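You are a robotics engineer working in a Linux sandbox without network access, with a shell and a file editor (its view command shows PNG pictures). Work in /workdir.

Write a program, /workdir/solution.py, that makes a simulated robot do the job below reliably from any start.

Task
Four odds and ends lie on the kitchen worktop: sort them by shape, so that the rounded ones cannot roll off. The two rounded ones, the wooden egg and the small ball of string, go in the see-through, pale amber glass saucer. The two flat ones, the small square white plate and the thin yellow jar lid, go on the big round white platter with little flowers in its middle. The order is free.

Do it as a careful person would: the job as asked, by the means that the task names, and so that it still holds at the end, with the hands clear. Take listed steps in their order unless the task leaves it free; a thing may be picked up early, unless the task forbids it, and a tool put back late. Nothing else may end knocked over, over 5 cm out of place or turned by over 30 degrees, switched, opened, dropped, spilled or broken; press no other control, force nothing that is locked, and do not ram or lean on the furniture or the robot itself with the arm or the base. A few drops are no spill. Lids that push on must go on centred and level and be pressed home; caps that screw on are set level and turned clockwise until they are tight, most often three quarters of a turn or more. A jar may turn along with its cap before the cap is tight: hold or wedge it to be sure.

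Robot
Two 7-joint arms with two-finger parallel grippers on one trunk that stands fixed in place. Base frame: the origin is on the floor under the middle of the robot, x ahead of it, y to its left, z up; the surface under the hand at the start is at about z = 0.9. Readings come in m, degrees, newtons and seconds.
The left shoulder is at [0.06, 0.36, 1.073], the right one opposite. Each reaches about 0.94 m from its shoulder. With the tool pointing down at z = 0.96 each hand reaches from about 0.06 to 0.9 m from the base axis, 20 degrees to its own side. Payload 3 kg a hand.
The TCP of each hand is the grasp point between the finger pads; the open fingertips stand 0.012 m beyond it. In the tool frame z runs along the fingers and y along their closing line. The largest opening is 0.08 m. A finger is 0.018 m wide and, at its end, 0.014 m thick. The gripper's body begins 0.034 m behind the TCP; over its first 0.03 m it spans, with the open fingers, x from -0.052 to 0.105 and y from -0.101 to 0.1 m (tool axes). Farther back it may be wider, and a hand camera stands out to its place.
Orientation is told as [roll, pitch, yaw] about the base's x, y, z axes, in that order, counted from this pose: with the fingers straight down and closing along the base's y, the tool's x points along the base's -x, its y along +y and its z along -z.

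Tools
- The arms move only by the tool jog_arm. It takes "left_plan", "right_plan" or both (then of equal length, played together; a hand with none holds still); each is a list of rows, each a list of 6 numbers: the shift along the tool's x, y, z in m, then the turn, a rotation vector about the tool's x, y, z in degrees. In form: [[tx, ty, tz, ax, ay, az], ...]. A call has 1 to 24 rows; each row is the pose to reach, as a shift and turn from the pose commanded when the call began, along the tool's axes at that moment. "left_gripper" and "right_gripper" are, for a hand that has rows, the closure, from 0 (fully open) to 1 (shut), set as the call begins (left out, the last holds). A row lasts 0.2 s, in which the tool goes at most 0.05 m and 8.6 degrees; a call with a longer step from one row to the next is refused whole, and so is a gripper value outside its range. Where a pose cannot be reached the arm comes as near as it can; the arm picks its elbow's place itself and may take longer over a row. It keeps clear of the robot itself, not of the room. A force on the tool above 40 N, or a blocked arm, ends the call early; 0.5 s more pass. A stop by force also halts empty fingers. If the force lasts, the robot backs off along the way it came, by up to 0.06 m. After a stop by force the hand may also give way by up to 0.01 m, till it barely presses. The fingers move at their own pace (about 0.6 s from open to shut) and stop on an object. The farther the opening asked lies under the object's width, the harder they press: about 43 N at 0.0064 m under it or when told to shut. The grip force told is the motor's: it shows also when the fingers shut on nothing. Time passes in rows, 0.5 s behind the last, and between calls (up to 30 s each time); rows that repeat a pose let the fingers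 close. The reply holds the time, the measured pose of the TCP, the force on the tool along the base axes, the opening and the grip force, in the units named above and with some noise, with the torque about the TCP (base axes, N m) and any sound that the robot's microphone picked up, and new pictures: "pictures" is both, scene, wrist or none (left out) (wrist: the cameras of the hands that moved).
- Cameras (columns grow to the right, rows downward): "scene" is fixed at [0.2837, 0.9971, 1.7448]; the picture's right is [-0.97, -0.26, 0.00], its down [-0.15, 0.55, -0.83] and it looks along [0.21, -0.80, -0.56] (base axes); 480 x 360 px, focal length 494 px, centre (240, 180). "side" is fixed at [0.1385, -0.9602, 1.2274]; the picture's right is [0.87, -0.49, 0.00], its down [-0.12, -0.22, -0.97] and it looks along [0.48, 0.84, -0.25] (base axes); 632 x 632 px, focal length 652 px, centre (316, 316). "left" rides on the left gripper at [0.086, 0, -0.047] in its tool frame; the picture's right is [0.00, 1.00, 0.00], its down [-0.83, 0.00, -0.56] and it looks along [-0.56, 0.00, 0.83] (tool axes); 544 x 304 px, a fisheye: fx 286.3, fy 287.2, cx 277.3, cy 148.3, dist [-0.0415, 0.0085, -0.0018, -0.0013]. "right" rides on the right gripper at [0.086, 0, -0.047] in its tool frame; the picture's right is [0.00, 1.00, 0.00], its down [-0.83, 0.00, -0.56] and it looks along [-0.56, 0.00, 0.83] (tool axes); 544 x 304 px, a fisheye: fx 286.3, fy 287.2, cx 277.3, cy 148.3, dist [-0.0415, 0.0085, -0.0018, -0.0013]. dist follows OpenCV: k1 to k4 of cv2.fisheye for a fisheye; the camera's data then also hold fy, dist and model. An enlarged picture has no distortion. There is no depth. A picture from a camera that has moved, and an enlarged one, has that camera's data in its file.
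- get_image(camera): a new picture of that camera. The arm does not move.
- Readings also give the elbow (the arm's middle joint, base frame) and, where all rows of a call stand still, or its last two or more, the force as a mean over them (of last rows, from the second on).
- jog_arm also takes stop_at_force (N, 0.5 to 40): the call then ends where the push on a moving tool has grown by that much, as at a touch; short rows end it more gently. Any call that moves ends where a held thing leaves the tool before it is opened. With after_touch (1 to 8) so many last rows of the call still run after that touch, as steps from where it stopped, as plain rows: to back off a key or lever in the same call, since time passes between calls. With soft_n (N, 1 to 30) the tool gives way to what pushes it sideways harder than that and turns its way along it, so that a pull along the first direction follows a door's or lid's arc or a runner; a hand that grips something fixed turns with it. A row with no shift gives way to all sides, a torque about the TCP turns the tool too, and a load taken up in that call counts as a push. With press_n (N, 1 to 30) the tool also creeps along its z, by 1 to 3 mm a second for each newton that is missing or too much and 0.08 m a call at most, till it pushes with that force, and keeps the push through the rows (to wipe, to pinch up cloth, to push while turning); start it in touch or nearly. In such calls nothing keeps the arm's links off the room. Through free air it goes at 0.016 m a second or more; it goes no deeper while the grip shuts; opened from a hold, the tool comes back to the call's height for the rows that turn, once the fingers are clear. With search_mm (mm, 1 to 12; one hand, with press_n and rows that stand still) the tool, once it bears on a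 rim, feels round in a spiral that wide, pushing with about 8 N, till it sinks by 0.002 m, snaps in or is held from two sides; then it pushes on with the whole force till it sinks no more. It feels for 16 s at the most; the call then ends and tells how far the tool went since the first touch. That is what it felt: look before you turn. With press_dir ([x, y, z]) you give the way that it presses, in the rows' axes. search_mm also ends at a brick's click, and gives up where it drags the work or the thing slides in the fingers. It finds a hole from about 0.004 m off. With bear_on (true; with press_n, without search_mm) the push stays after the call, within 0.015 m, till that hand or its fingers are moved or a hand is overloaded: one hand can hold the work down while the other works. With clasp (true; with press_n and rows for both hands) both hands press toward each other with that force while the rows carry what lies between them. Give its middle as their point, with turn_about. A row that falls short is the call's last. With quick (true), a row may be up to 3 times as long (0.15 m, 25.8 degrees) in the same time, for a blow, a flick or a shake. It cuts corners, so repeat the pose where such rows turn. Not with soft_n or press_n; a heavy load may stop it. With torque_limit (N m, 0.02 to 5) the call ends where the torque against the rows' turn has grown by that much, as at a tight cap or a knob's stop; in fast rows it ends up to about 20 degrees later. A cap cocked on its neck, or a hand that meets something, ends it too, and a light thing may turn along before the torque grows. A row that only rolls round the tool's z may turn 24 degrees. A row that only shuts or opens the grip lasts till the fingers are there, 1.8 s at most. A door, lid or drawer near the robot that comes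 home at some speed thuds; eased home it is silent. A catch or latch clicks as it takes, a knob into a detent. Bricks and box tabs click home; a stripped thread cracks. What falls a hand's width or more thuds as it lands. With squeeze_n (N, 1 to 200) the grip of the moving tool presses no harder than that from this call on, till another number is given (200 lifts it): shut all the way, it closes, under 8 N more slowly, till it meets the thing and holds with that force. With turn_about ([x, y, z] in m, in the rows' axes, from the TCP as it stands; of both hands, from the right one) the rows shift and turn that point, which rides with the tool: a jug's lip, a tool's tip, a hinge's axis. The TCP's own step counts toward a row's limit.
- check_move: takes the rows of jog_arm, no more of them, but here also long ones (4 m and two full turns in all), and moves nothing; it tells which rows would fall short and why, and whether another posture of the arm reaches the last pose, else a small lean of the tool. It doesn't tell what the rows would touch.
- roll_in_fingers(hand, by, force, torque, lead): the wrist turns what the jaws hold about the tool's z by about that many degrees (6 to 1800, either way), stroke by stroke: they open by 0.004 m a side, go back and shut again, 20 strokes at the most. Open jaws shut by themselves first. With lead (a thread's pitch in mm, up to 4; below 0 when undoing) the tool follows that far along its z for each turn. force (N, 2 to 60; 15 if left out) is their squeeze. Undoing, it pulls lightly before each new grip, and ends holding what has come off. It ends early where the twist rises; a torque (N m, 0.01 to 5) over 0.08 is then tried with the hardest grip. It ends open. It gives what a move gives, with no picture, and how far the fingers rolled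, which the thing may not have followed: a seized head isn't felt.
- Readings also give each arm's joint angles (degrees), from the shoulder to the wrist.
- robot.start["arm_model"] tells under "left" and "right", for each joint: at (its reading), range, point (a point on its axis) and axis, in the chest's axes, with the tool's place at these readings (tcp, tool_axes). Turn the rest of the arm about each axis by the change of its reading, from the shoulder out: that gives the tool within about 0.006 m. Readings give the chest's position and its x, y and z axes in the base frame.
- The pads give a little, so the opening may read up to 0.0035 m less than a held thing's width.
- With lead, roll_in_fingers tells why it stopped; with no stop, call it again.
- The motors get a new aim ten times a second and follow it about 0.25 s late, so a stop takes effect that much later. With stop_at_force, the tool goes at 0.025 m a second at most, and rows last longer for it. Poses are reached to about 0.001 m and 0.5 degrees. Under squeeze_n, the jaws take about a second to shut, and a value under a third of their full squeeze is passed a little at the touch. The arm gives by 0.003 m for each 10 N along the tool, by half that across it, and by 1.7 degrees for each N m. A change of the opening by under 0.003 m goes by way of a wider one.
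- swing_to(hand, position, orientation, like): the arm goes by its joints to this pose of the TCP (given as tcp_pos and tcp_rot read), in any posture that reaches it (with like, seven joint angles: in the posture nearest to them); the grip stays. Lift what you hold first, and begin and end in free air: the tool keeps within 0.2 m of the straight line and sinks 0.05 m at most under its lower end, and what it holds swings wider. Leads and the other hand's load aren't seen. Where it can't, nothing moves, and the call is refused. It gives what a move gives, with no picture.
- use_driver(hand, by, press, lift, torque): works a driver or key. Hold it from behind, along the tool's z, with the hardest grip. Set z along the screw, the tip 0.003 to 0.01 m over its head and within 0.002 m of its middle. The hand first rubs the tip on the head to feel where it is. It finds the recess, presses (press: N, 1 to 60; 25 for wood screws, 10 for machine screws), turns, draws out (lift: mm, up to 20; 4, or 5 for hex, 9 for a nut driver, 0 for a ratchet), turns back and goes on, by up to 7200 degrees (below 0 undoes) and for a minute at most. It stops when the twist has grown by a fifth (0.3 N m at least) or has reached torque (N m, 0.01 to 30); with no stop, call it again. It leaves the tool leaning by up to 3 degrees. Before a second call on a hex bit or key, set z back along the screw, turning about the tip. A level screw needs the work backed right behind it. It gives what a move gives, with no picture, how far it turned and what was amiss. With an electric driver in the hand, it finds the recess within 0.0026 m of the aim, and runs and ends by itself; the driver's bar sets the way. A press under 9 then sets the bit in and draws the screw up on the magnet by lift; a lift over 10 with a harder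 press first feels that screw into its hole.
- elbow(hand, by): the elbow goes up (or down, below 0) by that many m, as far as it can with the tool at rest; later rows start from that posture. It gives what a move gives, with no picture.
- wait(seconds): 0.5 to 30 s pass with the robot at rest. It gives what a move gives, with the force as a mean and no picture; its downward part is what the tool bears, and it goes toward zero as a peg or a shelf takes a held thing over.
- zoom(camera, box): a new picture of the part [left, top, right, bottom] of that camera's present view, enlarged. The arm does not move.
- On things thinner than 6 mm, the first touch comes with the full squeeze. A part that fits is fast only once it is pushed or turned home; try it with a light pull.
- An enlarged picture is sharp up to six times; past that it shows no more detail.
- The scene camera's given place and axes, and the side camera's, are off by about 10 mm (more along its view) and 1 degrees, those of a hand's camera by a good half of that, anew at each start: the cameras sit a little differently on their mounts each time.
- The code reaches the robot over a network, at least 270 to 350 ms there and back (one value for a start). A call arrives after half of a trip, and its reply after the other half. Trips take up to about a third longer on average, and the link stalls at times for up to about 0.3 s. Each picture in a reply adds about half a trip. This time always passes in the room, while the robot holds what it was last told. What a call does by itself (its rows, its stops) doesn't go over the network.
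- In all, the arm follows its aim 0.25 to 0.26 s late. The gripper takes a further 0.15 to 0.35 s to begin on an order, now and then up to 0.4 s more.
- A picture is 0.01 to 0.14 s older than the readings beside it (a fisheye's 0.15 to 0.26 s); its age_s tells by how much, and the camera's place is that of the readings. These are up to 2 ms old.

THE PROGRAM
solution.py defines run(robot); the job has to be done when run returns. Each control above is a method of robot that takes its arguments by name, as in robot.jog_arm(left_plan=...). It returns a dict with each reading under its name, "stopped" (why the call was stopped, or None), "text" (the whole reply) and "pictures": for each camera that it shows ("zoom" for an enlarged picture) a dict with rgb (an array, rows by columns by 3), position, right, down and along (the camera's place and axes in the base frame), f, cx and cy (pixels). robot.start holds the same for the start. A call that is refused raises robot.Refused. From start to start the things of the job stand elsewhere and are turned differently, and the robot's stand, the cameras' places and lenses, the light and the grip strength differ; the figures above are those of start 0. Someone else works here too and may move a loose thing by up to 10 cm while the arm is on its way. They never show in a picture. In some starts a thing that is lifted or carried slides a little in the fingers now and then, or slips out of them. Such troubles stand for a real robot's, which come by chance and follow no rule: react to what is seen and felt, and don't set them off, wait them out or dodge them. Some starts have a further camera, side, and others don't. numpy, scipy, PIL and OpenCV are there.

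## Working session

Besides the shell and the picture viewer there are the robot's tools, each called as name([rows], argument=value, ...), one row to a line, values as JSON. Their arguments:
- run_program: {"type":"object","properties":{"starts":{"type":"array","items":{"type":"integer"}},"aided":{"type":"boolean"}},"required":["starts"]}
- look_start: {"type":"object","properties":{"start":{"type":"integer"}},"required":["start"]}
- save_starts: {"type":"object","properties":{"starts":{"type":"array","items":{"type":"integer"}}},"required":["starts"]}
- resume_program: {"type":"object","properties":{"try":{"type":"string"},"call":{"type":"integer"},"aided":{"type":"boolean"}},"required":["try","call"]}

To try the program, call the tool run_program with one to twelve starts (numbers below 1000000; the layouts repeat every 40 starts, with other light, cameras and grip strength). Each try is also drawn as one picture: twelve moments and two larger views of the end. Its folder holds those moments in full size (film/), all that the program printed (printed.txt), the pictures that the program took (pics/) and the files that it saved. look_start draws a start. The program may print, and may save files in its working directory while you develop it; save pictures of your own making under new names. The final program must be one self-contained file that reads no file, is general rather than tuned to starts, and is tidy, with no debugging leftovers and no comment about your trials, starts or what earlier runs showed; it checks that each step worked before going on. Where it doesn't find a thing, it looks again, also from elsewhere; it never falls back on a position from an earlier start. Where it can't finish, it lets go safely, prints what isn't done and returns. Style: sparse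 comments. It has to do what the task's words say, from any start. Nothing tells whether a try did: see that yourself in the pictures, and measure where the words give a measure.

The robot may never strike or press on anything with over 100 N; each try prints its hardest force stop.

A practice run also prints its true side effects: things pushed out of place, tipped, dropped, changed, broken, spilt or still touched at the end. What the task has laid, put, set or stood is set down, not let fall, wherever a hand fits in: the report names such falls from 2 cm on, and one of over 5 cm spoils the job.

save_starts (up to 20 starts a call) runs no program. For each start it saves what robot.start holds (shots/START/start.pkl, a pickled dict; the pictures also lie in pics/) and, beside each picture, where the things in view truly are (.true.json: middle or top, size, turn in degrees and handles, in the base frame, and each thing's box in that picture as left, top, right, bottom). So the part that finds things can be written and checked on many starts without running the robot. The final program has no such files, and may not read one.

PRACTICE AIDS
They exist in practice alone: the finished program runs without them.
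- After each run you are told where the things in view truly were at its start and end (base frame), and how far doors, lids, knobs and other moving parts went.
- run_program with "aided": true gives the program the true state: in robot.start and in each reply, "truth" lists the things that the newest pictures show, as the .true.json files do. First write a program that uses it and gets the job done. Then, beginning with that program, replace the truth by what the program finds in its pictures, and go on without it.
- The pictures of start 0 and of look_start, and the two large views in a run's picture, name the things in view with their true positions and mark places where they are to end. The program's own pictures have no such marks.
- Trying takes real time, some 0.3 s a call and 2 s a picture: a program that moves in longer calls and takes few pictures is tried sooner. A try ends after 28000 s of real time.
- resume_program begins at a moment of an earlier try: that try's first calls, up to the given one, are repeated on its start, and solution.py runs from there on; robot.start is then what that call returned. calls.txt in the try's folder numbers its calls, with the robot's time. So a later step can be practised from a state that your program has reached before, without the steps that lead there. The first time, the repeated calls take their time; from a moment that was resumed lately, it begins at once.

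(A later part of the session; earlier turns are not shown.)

```bash
cd /workdir && cat src/c_room.py src/d_arm.py
```

```text
# ---------------------------------------------------------------------------------- the room

def dish_height(dish, distance):
    return np.interp(distance, (dish.floor_radius, dish.radius), (dish.floor_height, dish.height))


def footprint(kind, spot, count=48):
    ring = heading(np.linspace(0, 2 * np.pi, count, endpoint=False))
    if kind.shape == "square":
        ring /= abs(ring).max(1, keepdims=True)
    ring = ring * [kind.half_length or kind.radius, kind.radius]
    return spot[:2] + ring @ heading(np.array([spot[3], spot[3] + np.pi / 2]))


def surface(kind, spot):
    """Points on a thing's surface; a dish's flat floor is left out."""
    if kind.shape == "dish":
        radii = np.linspace(kind.floor_radius + 0.004, kind.radius + 0.002, 7)
        layers = zip(radii / kind.radius, dish_height(kind, radii))
    elif kind.shape == "oval":
        angles = np.linspace(0.2, np.pi - 0.2, 9)
        layers = zip(np.sin(angles), kind.height / 2 * (1 - np.cos(angles)))
    else:
        layers = [(1, z) for z in np.linspace(0, kind.height, 2 + int(kind.height / 0.01))]
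        layers += [(scale, kind.height) for scale in (0.25, 0.5, 0.75)]
    ring = footprint(kind, spot, int(kind.radius * 1200)) - spot[:2]
    return np.vstack([np.insert(spot[:2] + scale * ring, 2, spot[2] + z, 1) for scale, z in layers])


class Room:
    """The worktop, what stands on it, and where the things of the job were last seen."""
    CELL, CORNER, SHAPE = 0.005, np.array([-0.1, -1.2]), (280, 480)

    def __init__(self):
        self.level = WORKTOP_Z
        self.pairs, self.spots, self.history = [], {}, []
        self.points = self.raised = np.zeros((0, 3))

    def add(self, pair, limbs):
        points = pair.points
        keep = (points[:, 2] > self.level - 0.03) & (points[:, 2] < 1.4) & (apart(points, (0, 0)) < 1.25)
        keep &= cKDTree(limbs).query(points)[0] > 0.13
        keep = np.flatnonzero(keep)
        pair.local = pair.local[keep[thinned(points[keep], 0.004)]]
        self.pairs.append(pair)
        self.points = np.vstack([p.points for p in self.pairs])
        heights = self.points[:, 2]
        if (abs(heights - self.level) < 0.01).sum() > 2000:
            for band in (0.02, 0.008, 0.004):
                self.level = np.median(heights[abs(heights - self.level) < band])
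        raised = self.points[heights > self.level + 0.014]
        raised = raised[thinned(raised, 0.005)]
        votes = sum(p.votes(raised) / np.linalg.norm(raised - p.view.origin, axis=1) for p in self.pairs)
        self.raised = raised[votes > 0.5]

    def note(self, kind, spot):
        self.spots[kind] = spot
        self.history.append((kind, spot))

    def clutter(self):
        """Raised points that do not belong to a thing of the job, where it is or has been."""
        points = self.raised
        for kind, spot in self.history:
            reach = max(kind.half_length, kind.radius * (1.3 if kind is PLATE else 1)) + 0.014
            points = points[(apart(points, spot) > reach) | (points[:, 2] > spot[2] + 0.06)]
        return points

    def obstacles(self, *ignored):
        things = [surface(kind, spot) for kind, spot in self.spots.items() if kind not in ignored]
        return np.vstack([self.clutter(), *things])

    def feet(self, kind, places):
        """The places, each at the height of the worktop or of the dish that stands there."""
        heights = np.zeros(len(places))
        for dish in DISHES:
            if kind not in DISHES and dish in self.spots:
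                distance = apart(places, self.spots[dish])
                heights = np.where(distance < dish.radius, dish_height(dish, distance), heights)
        return np.c_[places, self.level + heights]

    def worktop(self, tolerance, hole, margin=0.0):
        """Places seen level with the worktop, holes filled, that far from its edges."""
        points = self.points[abs(self.points[:, 2] - self.level) < tolerance]
        cells = np.int32((points[:, :2] - self.CORNER) / self.CELL)
        cells = cells[((cells >= 0) & (cells < self.SHAPE)).all(1)]
        grid = np.zeros(self.SHAPE, np.uint8)
        grid[tuple(cells.T)] = 1
        grid = cv2.morphologyEx(grid, cv2.MORPH_CLOSE, np.ones((int(hole / self.CELL) | 1,) * 2))
        grid = ndimage.distance_transform_edt(grid) * self.CELL > margin
        return (np.argwhere(grid) + 0.5) * self.CELL + self.CORNER

    def holds(self, dish, kind):
        if dish not in self.spots or kind not in self.spots:
            return False
        rim = apart(footprint(kind, self.spots[kind]), self.spots[dish]).max()
        return rim < dish.radius - 0.004


class Space:
    """Tells how much room an arm's hand, and what it holds, has among some obstacle points."""
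    AMPLE = 0.025

    def __init__(self, arm, points, level):
        self.arm, self.points, self.level = arm, points, level
        self.tree = cKDTree(points)

    def clearance(self, pose, gap, load=None):
        turn, position = rotation(pose), pose[:3]
        low, high = np.array(finger_boxes(gap) + HAND_BOXES).transpose(1, 0, 2)
        lowest = position[2] + np.minimum(low * turn[2], high * turn[2]).sum(1) - self.level
        if lowest[:4].min() < 0.001:
            return 0.0
        room = [self.AMPLE, lowest[4:].min(), self.tree.query(self.arm.wrist(pose))[0] - 0.085]
        near = self.tree.query_ball_point(position - 0.11 * turn[:, 2], 0.21)
        if near:
            local = ((self.points[near] - position) @ turn)[:, None]
            outside = np.maximum(np.maximum(low - local, local - high), 0)
            room.append(np.sqrt((outside ** 2).sum(2).min()))
        if load is not None:
            room.append(self.tree.query(load @ turn.T + position)[0].min())
        return min(room)

    def ranked(self, poses, costs, measure, least):
        """Indices of reachable poses with enough clearance, cheapest and roomiest first."""
        waiting = []
        order = np.argsort(costs)
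        for i in order[self.arm.reaches(poses[order])][:500]:
            while waiting and waiting[0][0] <= costs[i]:
                yield heapq.heappop(waiting)[1]
            room = measure(i)
            if room >= least:
                heapq.heappush(waiting, (costs[i] + 8 * (1 - room / self.AMPLE) ** 2, i))
        while waiting:
            yield heapq.heappop(waiting)[1]

    def route(self, goal, gap, load=None, onward=()):
        """Waypoints of a clear way to the goal, low and direct if that will do, or None."""
        start = self.arm.pose
        least = min(0.014, *(0.8 * self.clearance(end, gap, load) for end in (start, goal)))
        detours = [(0.0, 0.0, False)] + [(rise, back, True) for rise, back in sorted(
            itertools.product((0, 0.02, 0.05, 0.09, 0.14), (0, 0.06, 0.13, 0.22)), key=sum)]
        for rise, back, level in detours[load is not None:]:
            corners = [end.copy() for end in (start, goal)] if level else []
            for corner in corners:
                corner[2] = max(start[2], goal[2]) + rise
                corner[:2] -= back * unit(corner[:2] - self.arm.shoulder[:2])
            way = [*corners, goal]
            poses = between([start, *way], 0.012, 6)
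            if (self.arm.reaches(poses, slack=1).all()
                    and all(self.clearance(pose, gap, load) >= least for pose in poses)
                    and self.arm.can_follow([*way, *onward])):
                return way
        return None


# ---------------------------------------------------------------------------------- the arms

def step_count(a, b, stride, twist):
    return int(np.ceil(max(np.linalg.norm((b - a)[:3]) / stride, np.linalg.norm((b - a)[3:]) / twist)))


def between(poses, stride, twist):
    """Evenly spaced poses along the waypoints, without the first."""
    legs = [np.linspace(a, b, step_count(a, b, stride, twist) + 1)[1:] for a, b in zip(poses, poses[1:])]
    poses = np.vstack([*legs, poses[-1]])
    return poses[:-1] if len(poses) > 1 else poses


class Arm:
    """One arm; `pose` is what it was last told, `measured` where it really is."""

    def __init__(self, robot, side):
        self.robot, self.side, self.reading = robot, side, robot.start
        self.mirror = 1 if side == "right" else -1
        self.shoulder = np.add(robot.start["arm_model"][side]["point"][0], robot.start["chest position"])
        self.home = posed(self.shoulder + [0.30, -0.03 * self.mirror, 0.10], 0)
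        self.pose = np.zeros(6)
        self.pose = self.measured
        self.mount = Mount()
        self.held = self.load = None

    @property
    def gap(self):
        return self.reading[f"{self.side}_finger_gap"]

    @property
    def measured(self):
        turn = Rotation.from_euler("xyz", self.reading[f"{self.side}_tcp_rot"], degrees=True)
        axis = np.cross(UP, turn.apply(UP))
        lean = Rotation.from_rotvec(axis / np.sinc(np.arcsin(np.linalg.norm(axis)) / np.pi))
        yaw = (lean.inv() * turn).as_rotvec(degrees=True)[2]
        yaw += 360 * round((self.pose[3] - yaw) / 360)
        return np.r_[self.reading[f"{self.side}_tcp_pos"], yaw, lean.as_rotvec(degrees=True)[:2]]

    def limbs(self):
        """Points along the arm, from the shoulder to the gripper."""
        joints = [self.shoulder, self.reading[f"{self.side}_elbow"], self.wrist(self.pose),
                  backed(self.pose, 0.24)[:3], backed(self.pose, 0.06)[:3]]
        return np.vstack([np.linspace(a, b, 10) for a, b in zip(joints, joints[1:])])

    def bearing(self, places):
        offset = np.asarray(places)[..., :2] - self.shoulder[:2]
        return np.degrees(np.arctan2(offset[..., 1], offset[..., 0]))

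    def yaws(self, place, step, phase=0.0):
        """The yaws, a whole number of steps from `phase`, that the wrist allows over a place."""
        yaws = phase + step * np.arange(-540 // step, 540 // step)
        twist = self.mirror * (yaws - self.bearing(place))
        return yaws[(twist > -100) & (twist < 192)]

    def wrist(self, poses):
        axis = rotation(poses)[..., 2]
        flange = poses[..., :3] - 0.207 * axis
        inward = self.shoulder - flange
        return flange + 0.088 * unit(inward - axis * (inward * axis).sum(-1, keepdims=True))

    def reaches(self, poses, slack=0):
        """Within the arm's span and the wrist's twist, and low enough for wall cabinets."""
        span = np.linalg.norm(self.wrist(poses) - self.shoulder, axis=-1)
        twist = self.mirror * (poses[..., 3] - self.bearing(poses))
        top = poses[..., :3] - 0.3 * rotation(poses)[..., 2]
        low = (apart(top, (0, 0)) < 0.69 + 0.03 * slack) | (top[..., 2] < self.level_limit + 0.01 * slack)
        return (low & (span > 0.215 - 0.01 * slack) & (span < 0.704 + 0.008 * slack)
                & (abs(twist - 46) < 146 + 10 * slack))

    level_limit = WORKTOP_Z + 0.45

    def rows(self, poses):
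        turn = rotation(self.pose)
        turns = Rotation.from_matrix(turn.T @ rotation(poses)).as_rotvec(degrees=True)
        for before, now in zip(turns, turns[1:]):
            if np.linalg.norm(now - before) > 180:
                now -= 360 * unit(now)
        return np.c_[(poses[:, :3] - self.pose[:3]) @ turn, turns].tolist()

    def can_follow(self, way):
        poses = between([self.pose, *way], 0.2, 40)
        try:
            reply = self.robot.check_move(**{f"{self.side}_plan": self.rows(poses)})
        except self.robot.Refused:
            return False
        return "fall short" not in reply["text"]

    def jog(self, poses, **options):
        """Play the poses; tell whether a touch ended the call."""
        self.reading = self.robot.jog_arm(**{f"{self.side}_plan": self.rows(poses)}, **options)
        stopped, here = self.reading["stopped"], self.measured
        touched = bool(stopped) and "as much as was asked" in stopped
        if touched:
            line = between([self.pose, *poses], 0.0002, 1)
            self.pose = line[np.linalg.norm(line[:, :3] - here[:3], axis=1).argmin()]
        else:
            self.pose = poses[-1]
        off = np.linalg.norm((here - self.pose)[:3]) > 0.012 or abs(here - self.pose)[3:].max() > 4
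        if off or (stopped and not touched):
            self.pose = here
            raise Setback(f"the {self.side} arm did not get through: {stopped or 'it fell short'}")
        return touched

    def follow(self, way, stride=0.03):
        """Go through the waypoints, easing into each, in as few calls as will do."""
        batch, start = [], self.pose
        for end in between([start, *way], 22 * stride, 22 * 4.8):
            count = step_count(start, end, stride, 4.8) + 1
            share = np.linspace(0, 1, count + 1)[1:]
            if len(batch) + count > 24:
                self.jog(np.array(batch))
                batch = []
            batch += list(start + np.outer(share ** 2 * (3 - 2 * share), end - start))
            start = end
        self.jog(np.array(batch + batch[-1:])[:24])

    def nudge(self, shift):
        self.follow([shifted(self.pose, shift)], stride=0.012)

    def settle(self, position, tolerance):
        """Work off the arm's own error until the hand is really there."""
        for _ in range(4):
            error = position - self.measured[:3]
            across = error @ rotation(self.pose)[:, 1]
            if abs(across) < tolerance and np.linalg.norm(error) < 0.003:
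                return
            self.nudge(error)

    def feel(self, shift):
        """Move slowly by that much, but stop at a touch; tell whether there was one."""
        stride = max(0.004, np.linalg.norm(shift) / 20)
        return self.jog(between([self.pose, shifted(self.pose, shift)], stride, 1), stop_at_force=TOUCH)

    def grip(self, gap):
        closure = float(np.clip(1 - gap / FULL_GAP, 0, 1))
        for _ in range(3):
            before = self.gap
            self.jog(np.tile(self.pose, (3, 1)), squeeze_n=SQUEEZE, **{f"{self.side}_gripper": closure})
            gripping = gap == 0 and self.reading[f"{self.side}_grasp_force"] > 0.5 * SQUEEZE
            if gripping or abs(self.gap - gap) < 0.002 or abs(self.gap - before) < 0.0003:
                return

    def view(self, box=NORMAL_BOX):
        picture = self.robot.zoom(camera=self.side, box=box)["pictures"]["zoom"]
        parts = [box_corners(*b) for b in finger_boxes(self.gap) + HAND_BOXES[:1]]
        parts += [] if self.load is None else [self.load]
        here = self.measured
        return View(picture, self.mount, [p @ rotation(here).T + here[:3] for p in parts])
```

```bash
cd /workdir && cat src/e_job.py; cat dev/debug.py
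```

```text
# ----------------------------------------------------------------------------------- the job

@dataclass
class Grasp:
    pose: np.ndarray
    gap: float
    spot: np.ndarray


def grasp_options(arm, kind, spot, may_lean):
    """(cost, pose, opening) for all ways to take a thing from above."""
    turn, bearing = np.degrees(spot[3]), arm.bearing(spot)
    pitches = (0, 10, -10, 18, -18, 25, -25, 31, -31, 37, -37) if may_lean else (0,)
    rolls = (0,) if kind in FLAT else (0, 9, -9, 18, -18)
    yaws = arm.yaws(spot, 90 if kind is PLATE else 15, turn if len(kind.turns) > 1 else bearing)
    for yaw, pitch, roll in itertools.product(yaws, pitches, rolls):
        cost = abs(yaw - bearing) / 70 + abs(pitch) / 12 + abs(roll) / (3 if kind is BALL else 6)
        if kind in FLAT:
            lean = np.radians(abs(pitch))
            height = kind.floor_height + FINGERTIP * np.cos(lean) + 0.0095 * np.sin(lean) + 0.002
            across = np.r_[heading(np.radians(yaw + 90)), 0]
            for offset in (0.0475, -0.0475) if kind is PLATE else (0.0,):
                pose = posed(spot[:3] + UP * height + offset * across, yaw, pitch)
                yield cost, pose, 0.026 if kind is PLATE else FULL_GAP
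        else:
            askew = np.radians(yaw - turn) if kind is EGG else 0.0
            width = 2 * np.hypot(kind.half_length * np.sin(askew), kind.radius * np.cos(askew))
            cost += 4 * abs(np.sin(2 * askew)) + 3 * np.sin(askew) ** 2
            pose = posed(spot[:3] + UP * (kind.height / 2 + 0.002), yaw, pitch, roll)
            yield cost, pose, min(width + 0.02, FULL_GAP)


def carried(grasp, foot, turn, lean_share):
    """Hand pose and spot once the grasped thing is turned by `turn` degrees and put at `foot`."""
    spin = Rotation.from_euler("z", turn, degrees=True)
    lean = spin.apply(np.r_[grasp.pose[4:], 0])[:2] * lean_share
    position = foot + spin.apply(grasp.pose[:3] - grasp.spot[:3])
    return np.r_[position, grasp.pose[3] + turn, lean], np.r_[foot, grasp.spot[3] + np.radians(turn)]


class Job:
    SURE, LIKELY = 0.42, 0.28

    def __init__(self, robot):
        self.arms = [Arm(robot, side) for side in HANDS]
        self.room = Room()
        self.hints = {kind: [] for kind in (*DISHES, *GOALS)}
        self.setbacks = Counter()
        self.confirmed = set()

    # Moving

    def space(self, arm, *ignored):
        return Space(arm, self.room.obstacles(arm.held, *ignored), self.room.level)

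    def travel(self, arm, goal, onward=(), space=None):
        """Go to the goal if there is a clear way; tell whether there was."""
        way = (space or self.space(arm)).route(goal, arm.gap, arm.load, onward)
        if way:
            arm.follow(way, stride=0.016 if arm.held else 0.03)
        return bool(way)

    def park(self, arm):
        if not np.allclose(arm.pose, arm.home) and not self.travel(arm, arm.home):
            raise Setback(f"the {arm.side} arm has no clear way back")

    def make_room(self, arm):
        for other in self.arms:
            if other is not arm:
                self.park(other)

    # Looking

    def scan(self, arm, base):
        """Take a stereo pair from here and from `base` further along the closing line."""
        first = arm.view()
        arm.follow([shifted(arm.pose, base * rotation(arm.pose)[:, 1])])
        views = [first, arm.view()]
        for view in views:
            arm.mount.add(view)
        arm.mount.solve()
        self.room.add(Stereo(*views), np.vstack([a.limbs() for a in self.arms if a is not arm]))
        return views

    def scan_from(self, arm, pose, base, space):
        side = base / 2 * rotation(pose)[:, 1]
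        first, second = shifted(pose, -side), shifted(pose, side)
        if space.clearance(second, arm.gap) > 0.015 and self.travel(arm, first, [second], space):
            return self.scan(arm, base)
        return None

    def survey(self):
        """Map the worktop from above and note where each thing seems to be."""
        views = [view for arm in self.arms for view in self.scan(arm, -0.06 * arm.mirror)]
        for inward in ((38, 4), (-35,)):
            middle = np.mean([spot[1] for spot in self.room.spots.values()] or [0])
            for arm in sorted(self.arms, key=lambda a: abs(a.shoulder[1] - middle)):
                if len(self.room.spots) == len(self.hints):
                    return
                self.make_room(arm)
                for angle in inward:
                    yaw = angle * arm.mirror
                    position = np.r_[arm.shoulder[:2] + 0.41 * heading(np.radians(yaw)), self.room.level + 0.28]
                    pose = posed(position, yaw, 10 if angle > 20 else -5)
                    views += self.scan_from(arm, pose, 0.07, self.space(arm)) or []
                if len(inward) == 1:
                    self.guess(views[::2])
            if len(inward) > 1:
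                self.guess(views[::2])

    def reachable(self):
        places = self.room.worktop(0.03, 0.075)
        return places[np.min([apart(places, arm.shoulder) for arm in self.arms], 0) < 0.95]

    def guess(self, views):
        places = self.reachable()
        for kind in self.hints:
            if kind not in self.room.spots:
                found = detect(kind, self.room.feet(kind, places), views, 12 if kind in (EGG, BALL) else 5)
                self.hints[kind] = [spot for value, spot in found if value > self.LIKELY]
                if found and found[0][0] > (self.SURE - 0.07 if kind in (EGG, BALL) else self.SURE + 0.1):
                    self.room.note(kind, self.hints[kind].pop(0))

    def look(self, target, size, angle=0):
        """A close stereo pair of a place, from `angle` degrees to the side if there is room."""
        for arm in sorted(self.arms, key=lambda a: apart(target, a.shoulder) - 0.1 * (apart(a.pose, a.home) > 0.01)):
            poses, costs = [], []
            for swing, back, height, pitch in itertools.product(
                    (0, 20, -20, 40, -40, 65, -65), (0.0, 0.04, 0.08, 0.12, 0.17, 0.23), (0.12, 0.15, 0.2), (0, 12)):
                yaw = arm.bearing(target) + swing
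                poses.append(posed(np.r_[target[:2] - back * heading(np.radians(yaw)), self.room.level + height], yaw, pitch))
                slant = np.degrees(np.arctan2(back + 0.086, height + 0.047))
                costs.append(abs(swing - angle) / 20 + abs(slant - 33) / 6 + pitch / 12
                             + 25 * abs(height - min(0.11 + 0.6 * size, 0.2)))
            poses, space = np.array(poses), self.space(arm)
            ranked = space.ranked(poses, costs, lambda i: space.clearance(poses[i], arm.gap), 0.02)
            for i in itertools.islice(ranked, 8):
                self.make_room(arm)
                views = self.scan_from(arm, poses[i], 0.05, space)
                if views:
                    return views
        return []

    def recognise(self, kind, views, near, radius, least):
        found = detect(kind, self.room.feet(kind, disc(near, radius, 0.003)), views)
        return found[0][1] if found and found[0][0] > least else None

    def find(self, kind):
        """Locate a thing from close by: where it was, where it may be, then all over the worktop."""
        known = self.room.spots.get(kind)
        middle = np.mean(list(self.room.spots.values()) or [self.arms[0].pose[:4]], 0) if known is None else known
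        targets = ([] if known is None else [known, known]) + self.hints[kind][:3]
        unseen = self.reachable()
        for attempt in range(16):
            if not len(unseen):
                break
            target = targets[attempt] if attempt < len(targets) else unseen[apart(unseen, middle).argmin()]
            views = self.look(target, kind.radius, (0, 40, -40)[(attempt + self.setbacks[kind]) % 3])
            spot = self.recognise(kind, views, target, 0.17, self.SURE) if views else None
            if spot is not None and apart(spot, target) > 0.06:
                target, views = spot, self.look(spot, kind.radius)
                spot = self.recognise(kind, views, target, 0.06, self.SURE) if views else None
            if spot is not None:
                self.room.note(kind, spot)
                return views
            unseen = unseen[apart(unseen, target) > 0.14]
        raise Setback(f"the {kind.name} is nowhere to be seen")

    def inspect(self, dish):
        """Look at a dish and confirm which of its things lie in it."""
        views = self.find(dish)
        for kind in GOALS:
            if GOALS[kind] is dish:
                self.confirmed.discard(kind)
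                spot = self.recognise(kind, views, self.room.spots[dish], dish.radius - 0.015, self.SURE)
                if spot is not None:
                    self.room.note(kind, spot)
                    if self.room.holds(dish, kind):
                        self.confirmed.add(kind)

    # Planning

    def grasps(self, arm, kind, spot, may_lean):
        costs, poses, gaps = map(np.array, zip(*grasp_options(arm, kind, spot, may_lean)))
        space = self.space(arm, kind)

        def measure(i):
            return min(space.clearance(backed(poses[i], d), gaps[i]) for d in np.linspace(0, APPROACH, 4))

        for i in space.ranked(poses, costs, measure, 0.003):
            yield Grasp(poses[i], gaps[i], spot)

    def settings(self, arm, kind, grasp, places, place_cost):
        """(hand pose, spot) for the ways to set a grasped thing down at one of the places."""
        shares = (1,) if kind in FLAT or not grasp.pose[4:].any() else (1, 0.6, 0.2)
        lean = np.linalg.norm(grasp.pose[4:])
        options = []
        for foot in self.room.feet(kind, places):
            for yaw in arm.yaws(foot, 15, grasp.pose[3]):
                turn = yaw - grasp.pose[3]
                ways = [carried(grasp, foot, turn, share) for share in shares]
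                cost = place_cost(ways[0][1]) + abs(turn) / 60 + abs(yaw - arm.bearing(foot)) / 120
                if np.isfinite(cost):
                    options += [(cost + (1 - share) * lean / (3 if kind is BALL else 8), *way)
                                for share, way in zip(shares, ways)]
        if not options:
            return
        costs, poses, spots = map(np.array, zip(*options))
        space = self.space(arm, kind)

        def measure(i):
            return min(space.clearance(backed(poses[i], d), grasp.gap) for d in (0.001, 0.02, APPROACH))

        for i in space.ranked(poses, costs, measure, 0.002):
            yield poses[i], spots[i]

    def dish_settings(self, arm, kind, grasp):
        """On the dish's flat floor, clear of what lies there, or leaving room for what is to come."""
        dish = GOALS[kind]
        centre = self.room.spots[dish]
        others = [other for other in GOALS if other is not kind and self.room.holds(dish, other)]
        taken = [self.room.spots[other] for other in others]
        rims = [np.float32(footprint(other, spot, 24)) for other, spot in zip(others, taken)]

        def place_cost(spot):
            rim = footprint(kind, spot, 24)
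            cost = 300 * max(0.0, apart(rim, centre).max() - dish.floor_radius - 0.004)
            if not others:
                outward = unit(spot[:2] - centre[:2] + 1e-6)
                nearer = -outward @ unit(centre[:2] - arm.shoulder[:2])
                return cost - 250 * min(0.005, ((rim - centre[:2]) @ outward).min()) + max(0.0, nearer)
            if any(cv2.intersectConvexConvex(np.float32(rim), other)[0] > 0 for other in rims):
                return np.inf
            gap = min(apart(rim[:, None], other).min() for other in rims)
            return cost + 400 * max(0.0, 0.012 - gap) + 15 * apart(spot, centre)

        radii = np.linspace(0.2, 0.9, 8) * dish.floor_radius
        places = centre[:2] + (radii[:, None, None] * heading(np.radians(range(0, 360, 20)))).reshape(-1, 2)
        return self.settings(arm, kind, grasp, places, place_cost)

    def free_settings(self, arm, kind, grasp, helper=None):
        """On bare worktop near the thing, and within the helper's reach if there is one."""
        size = max(kind.half_length, kind.radius * (1.4 if kind is PLATE else 1))
        places = self.room.worktop(0.005, 0.04, size + 0.02)
        places = places[thinned(np.insert(places, 2, 0, 1), 0.02)]
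        around = cKDTree(self.room.obstacles(kind)[:, :2])
        places = places[around.query(places)[0] > size + 0.012]
        places = places[self.room.feet(kind, places)[:, 2] == self.room.level]
        for user in filter(None, (arm, helper)):
            places = places[(apart(places, user.shoulder) > 0.35) & (apart(places, user.shoulder) < 0.765)]
        inner = self.room.worktop(0.005, 0.04, size + 0.05)
        edge = cKDTree(inner if len(inner) else places)

        def place_cost(spot):
            return (100 * max(0.0, size + 0.045 - around.query(spot[:2])[0])
                    + 100 * edge.query(spot[:2])[0] + 6 * apart(spot, grasp.spot))

        places = np.array(sorted(places, key=place_cost)[:40]).reshape(-1, 2)
        return self.settings(arm, kind, grasp, places, place_cost)

    def plan(self, kind):
        """(arm, grasp, helper); with a helper, the arm only brings the thing within its reach."""
        spot, dish = self.room.spots[kind], self.room.spots[GOALS[kind]]
        arms = sorted(self.arms, key=lambda a: max(apart(spot, a.shoulder), apart(dish, a.shoulder)))
        for may_lean in (False, True) if kind in FLAT else (True,):
            for arm, helper in ((arms[0], None), (arms[1], None), arms[::-1], arms):
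                if helper and apart(dish, helper.shoulder) > apart(dish, arm.shoulder):
                    continue
                for grasp in itertools.islice(self.grasps(arm, kind, spot, may_lean), 8):
                    if next(self.destinations(arm, kind, grasp, helper), None):
                        yield arm, grasp, helper

    def destinations(self, arm, kind, grasp, helper):
        if helper:
            return self.free_settings(arm, kind, grasp, helper)
        return self.dish_settings(arm, kind, grasp)

    # Handling

    def check_hold(self, arm):
        low, high = {PLATE: (0.0015, 0.014), LID: (0.068, 0.0795)}.get(arm.held, (0.030, 0.064))
        if not low < arm.gap < high:
            raise Setback(f"the {arm.held.name} is not in the fingers")

    def pick(self, arm, kind, grasp):
        """From above the thing: look once more, go down round it, grip and lift."""
        spot = self.recognise(kind, [arm.view(WIDE_BOX)], grasp.spot, 0.012, self.LIKELY)
        if spot is None:
            raise Setback(f"the {kind.name} is no longer where it was")
        shift = (spot - grasp.spot)[:3] * [1, 1, 0]
        grasp.pose, grasp.spot = shifted(grasp.pose, shift), grasp.spot + np.r_[shift, 0]
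        self.room.note(kind, grasp.spot)
        axes = rotation(grasp.pose)
        if kind in FLAT:
            self.straddle(arm, kind, grasp)
        else:
            arm.settle(backed(grasp.pose, 0.04)[:3], 0.0015)
            arm.feel(grasp.pose[:3] - arm.measured[:3])
            if (grasp.pose - arm.measured)[:3] @ axes[:, 2] > 0.006:
                raise Setback(f"the fingers met something above the {kind.name}")
        arm.grip(0)
        grasp.pose = np.r_[arm.measured[:3], grasp.pose[3:]]
        arm.held, arm.load = kind, (surface(kind, grasp.spot) - grasp.pose[:3]) @ axes
        self.check_hold(arm)
        arm.nudge(-CARRY / -axes[2, 2] * axes[:, 2])
        self.check_hold(arm)

    def straddle(self, arm, kind, grasp):
        """Feel down to what a flat thing lies on; a finger that lands on the thing moves aside."""
        across = rotation(grasp.pose)[:, 1]
        for aside in (0.0, 0.0013, -0.0013, 0.0026, -0.0026, 0.004, -0.004):
            arm.settle(grasp.pose[:3] + aside * across + UP * 0.016, 0.0005)
            arm.feel(-UP * 0.025)
            if arm.measured[2] < grasp.pose[2] + 0.0045:
                arm.nudge(UP * 0.001)
                return
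            arm.nudge(UP * 0.005)
        raise Setback(f"the fingers do not get down round the {kind.name}")

    def hover(self, arm, settings):
        """Carry the thing over the first of the settings that has a clear way."""
        space = self.space(arm)
        for pose, spot in itertools.islice(settings, 12):
            above = shifted(pose, UP * (self.room.level + CARRY - spot[2]))
            if self.travel(arm, above, [pose], space):
                self.check_hold(arm)
                return pose, spot
        raise Setback(f"there is no clear way to set the {arm.held.name} down")

    def dish_stayed(self, arm, dish):
        """Look at the dish past the held thing; if it has been moved, note that, with its contents."""
        before = self.room.spots[dish]
        spot = self.recognise(dish, [arm.view(WIDE_BOX)], before, 0.13, self.SURE)
        if spot is None or apart(spot, before) < 0.012:
            return True
        for kind in [kind for kind in GOALS if self.room.holds(dish, kind)] + [dish]:
            self.room.note(kind, self.room.spots[kind] + (spot - before) * [1, 1, 0, 0])
        return False

    def set_down(self, arm, grasp, pose, spot):
        arm.settle(np.r_[pose[:2], arm.measured[2]], 0.002)
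        for _ in range(2):
            if arm.feel(UP * (pose[2] - 0.008 - arm.measured[2])):
                break
        self.check_hold(arm)
        if arm.measured[2] > pose[2] + 0.02:
            raise Setback(f"something is in the way under the {arm.held.name}")
        self.room.note(arm.held, spot)
        self.release(arm, grasp.gap)

    def release(self, arm, gap):
        arm.held = arm.load = None
        arm.grip(gap)
        arm.follow([backed(arm.pose, APPROACH)], stride=0.01)

    def transfer(self, kind):
        dish = GOALS[kind]
        self.find(kind)
        for arm, grasp, helper in itertools.islice(self.plan(kind), 10):
            self.make_room(arm)
            arm.grip(grasp.gap)
            if self.travel(arm, backed(grasp.pose, APPROACH), [grasp.pose]):
                break
        else:
            raise Setback(f"there is no way to take the {kind.name}")
        try:
            self.pick(arm, kind, grasp)
            for _ in range(3):
                pose, spot = self.hover(arm, self.destinations(arm, kind, grasp, helper))
                if helper or self.dish_stayed(arm, dish):
                    break
            self.set_down(arm, grasp, pose, spot)
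        except (Setback, arm.robot.Refused):
            self.let_go(arm, kind, grasp)
            raise
        if not helper:
            self.inspect(dish)
            if kind not in self.confirmed:
                raise Setback(f"the {kind.name} is not seen in its place")

    def let_go(self, arm, kind, grasp):
        """After a setback: set down what is still held, and get the open hand clear."""
        if arm.held and arm.gap > 0.0015:
            try:
                arm.nudge(UP * max(0.0, grasp.pose[2] + CARRY - arm.pose[2]))
                self.set_down(arm, grasp, *self.hover(arm, self.free_settings(arm, kind, grasp)))
                return
            except (Setback, arm.robot.Refused):
                if arm.gap > 0.0015:
                    arm.feel(UP * (grasp.pose[2] - 0.008 - arm.measured[2]))
        if arm.held:
            self.room.note(kind, np.r_[arm.measured[:2], grasp.spot[2:]])
        if arm.pose[2] < grasp.pose[2] + APPROACH / 2:
            self.release(arm, grasp.gap)
        arm.held = arm.load = None

    def work(self):
        self.survey()
        inspected = set()
        for _ in range(30):
            left = [kind for kind in GOALS if kind not in self.confirmed and self.setbacks[kind] < 6]
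            kind = min(left, key=lambda k: self.setbacks[k] // 2, default=None)
            try:
                if kind is None:
                    before = set(self.confirmed)
                    for dish in DISHES:
                        self.inspect(dish)
                    if before <= self.confirmed:
                        return
                elif GOALS[kind] not in inspected:
                    self.inspect(GOALS[kind])
                    inspected.add(GOALS[kind])
                else:
                    self.transfer(kind)
            except (Setback, self.arms[0].robot.Refused) as trouble:
                print(f"Setback: {trouble}.")
                self.setbacks[kind] += 1
                inspected.discard(GOALS.get(kind))


def run(robot):
    job = Job(robot)
    try:
        job.work()
    except (Setback, robot.Refused) as trouble:
        print(f"Stopped: {trouble}.")
    for arm in job.arms:
        try:
            job.park(arm)
        except (Setback, robot.Refused) as trouble:
            print(f"Not parked: {trouble}.")
    for kind, dish in GOALS.items():
        done = kind in job.confirmed
        print(f"{'Done' if done else 'NOT done'}: the {kind.name} {'is' if done else 'is not seen'} in the {dish.name}.")

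# ---- development wrapper
import pickle as _pk, time as _time, traceback as _tb
_LOG=[]; _TXT=[]
def _say(*a):
    _TXT.append(' '.join(str(x) for x in a))
_r=lambda a,n=3:np.round(np.asarray(a,float),n).tolist()
_JOB=[None]
def _truth(kind):
    N={EGG:'darning egg',BALL:'small ball of kitchen string',LID:'spare jar lid',PLATE:'pulp tray',SAUCER:'amber glass saucer',PLATTER:'floral cake platter'}
    return _TRUE.get(N[kind])
_TRUE={}
class _Spy:
    def __init__(s,robot): s._r=robot; s.start=robot.start; s.Refused=robot.Refused; s.n=0; s.t=0; s._see(robot.start)
    def _see(s,r):
        for t in r.get('truth',[]) or []: _TRUE[t['name']]=t
    def __getattr__(s,name):
        f=getattr(s._r,name)
        def g(**k):
            s.n+=1
            r=f(**k); s._see(r); s.t=r.get('t',s.t)
            if name=='check_move' and 'short' in r['text']: _say('   check:',r['text'][:170])
            if name=='jog_arm':
                h='left' if 'left_plan' in k else 'right'
                o={a:b for a,b in k.items() if 'plan' not in a and a!='squeeze_n'}
                extra=[l for l in r['text'].split('\n') if not l.startswith(('left_','right_','chest','t:','left joints','right joints','stopped in'))]
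                _say(f"   #{s.n} t{s.t} {h[0]} n{len(k[h+'_plan'])}",r[h+'_tcp_pos'],r[h+'_tcp_rot'],'gap',r[h+'_finger_gap'],r[h+'_grasp_force'],o or '',(r['stopped'] or '')[:150].replace('the force on the tool changed by as much as was asked','TOUCH').split(';')[0],extra or '')
            return r
        return g
_view0=Arm.view
def _view(self,box=NORMAL_BOX):
    v=_view0(self,box); v.id=len(_LOG)
    _LOG.append(dict(png=cv2.imencode('.png',v.rgb)[1],f=v.f,middle=v.middle,axes=v.given_axes,origin=v.given_origin,open=np.packbits(v.open),hand=self.side,call=self.robot.n,truth=dict(_TRUE),shift=self.mount.shift,turn=self.mount.turn))
    return v
Arm.view=_view
_DET=[]
_detect0=detect
def detect(kind,feet,views,count=6):
    t=_time.process_time(); found=_detect0(kind,feet,views,count); T=_truth(kind)
    uniq=[]
    for v,s in found:
        if all(apart(s,u)>0.01 for _,u in uniq): uniq.append((v,s))
    _DET.append(dict(kind=kind.name,views=[v.id for v in views],centre=feet.mean(0),radius=apart(feet,feet.mean(0)).max(),found=uniq,truth=T,level=_JOB[0].room.level,spots={k.name:s for k,s in _JOB[0].room.spots.items()},mounts=[(v.mount.shift,v.mount.turn) for v in views]))
    e='' if T is None or not uniq else f"err {_r((uniq[0][1][:2]-T['centre'][:2])*1000,1)}"
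    _say(f"  detect {kind.name} v{[v.id for v in views]}",' | '.join(f"{v:.2f} {_r(s[:2])}" for v,s in uniq[:3]),'tint',_r(tint(kind,uniq[0][1],views),2) if uniq else '',e,f'{_time.process_time()-t:.1f}s')
    return found
def _wrap(cls,name,fmt):
    f=getattr(cls,name)
    def g(self,*a,**k):
        _say(name,fmt(self,*a,**k))
        try: return f(self,*a,**k)
        except Setback as e:
            if not getattr(e,'said',0): _say('SETBACK',e); e.said=1
            raise
    setattr(cls,name,g)
_wrap(Job,'transfer',lambda s,k:k.name+f' level {s.room.level:.4f} '+' '.join(f"{a.side[0]}{_r(a.mount.shift*1000,1)}" for a in s.arms))
_wrap(Job,'inspect',lambda s,k:k.name)
_wrap(Job,'pick',lambda s,a,k,g:f"{a.side} {k.name} {_r(g.pose,4)} gap {g.gap:.3f} clear {s.space(a,k).clearance(g.pose,g.gap):.3f}")
_wrap(Job,'set_down',lambda s,a,g,p,sp:f"{_r(p,4)} spot {_r(sp)} clear {s.space(a).clearance(p,g.gap):.3f}")
_wrap(Job,'let_go',lambda s,*a:'')
_init0=Job.__init__
def _init(self,robot): _init0(self,robot); _JOB[0]=self
Job.__init__=_init
_run0=run
def run(robot):
    spy=_Spy(robot); t=_time.process_time()
    try: _run0(spy)
    except Exception: _say(_tb.format_exc()); print(_tb.format_exc()[-700:])
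    j=_JOB[0]
    _say('cpu',_time.process_time()-t,'views',len(_LOG))
    open('trace.txt','w').write('\n'.join(_TXT)+'\n')
    _pk.dump(dict(views=_LOG,det=_DET,raised=np.float32(j.room.raised),clutter=np.float32(j.room.clutter()),level=j.room.level,mounts={a.side:(a.mount.shift,a.mount.turn) for a in j.arms}),open('log.pkl','wb'))
```

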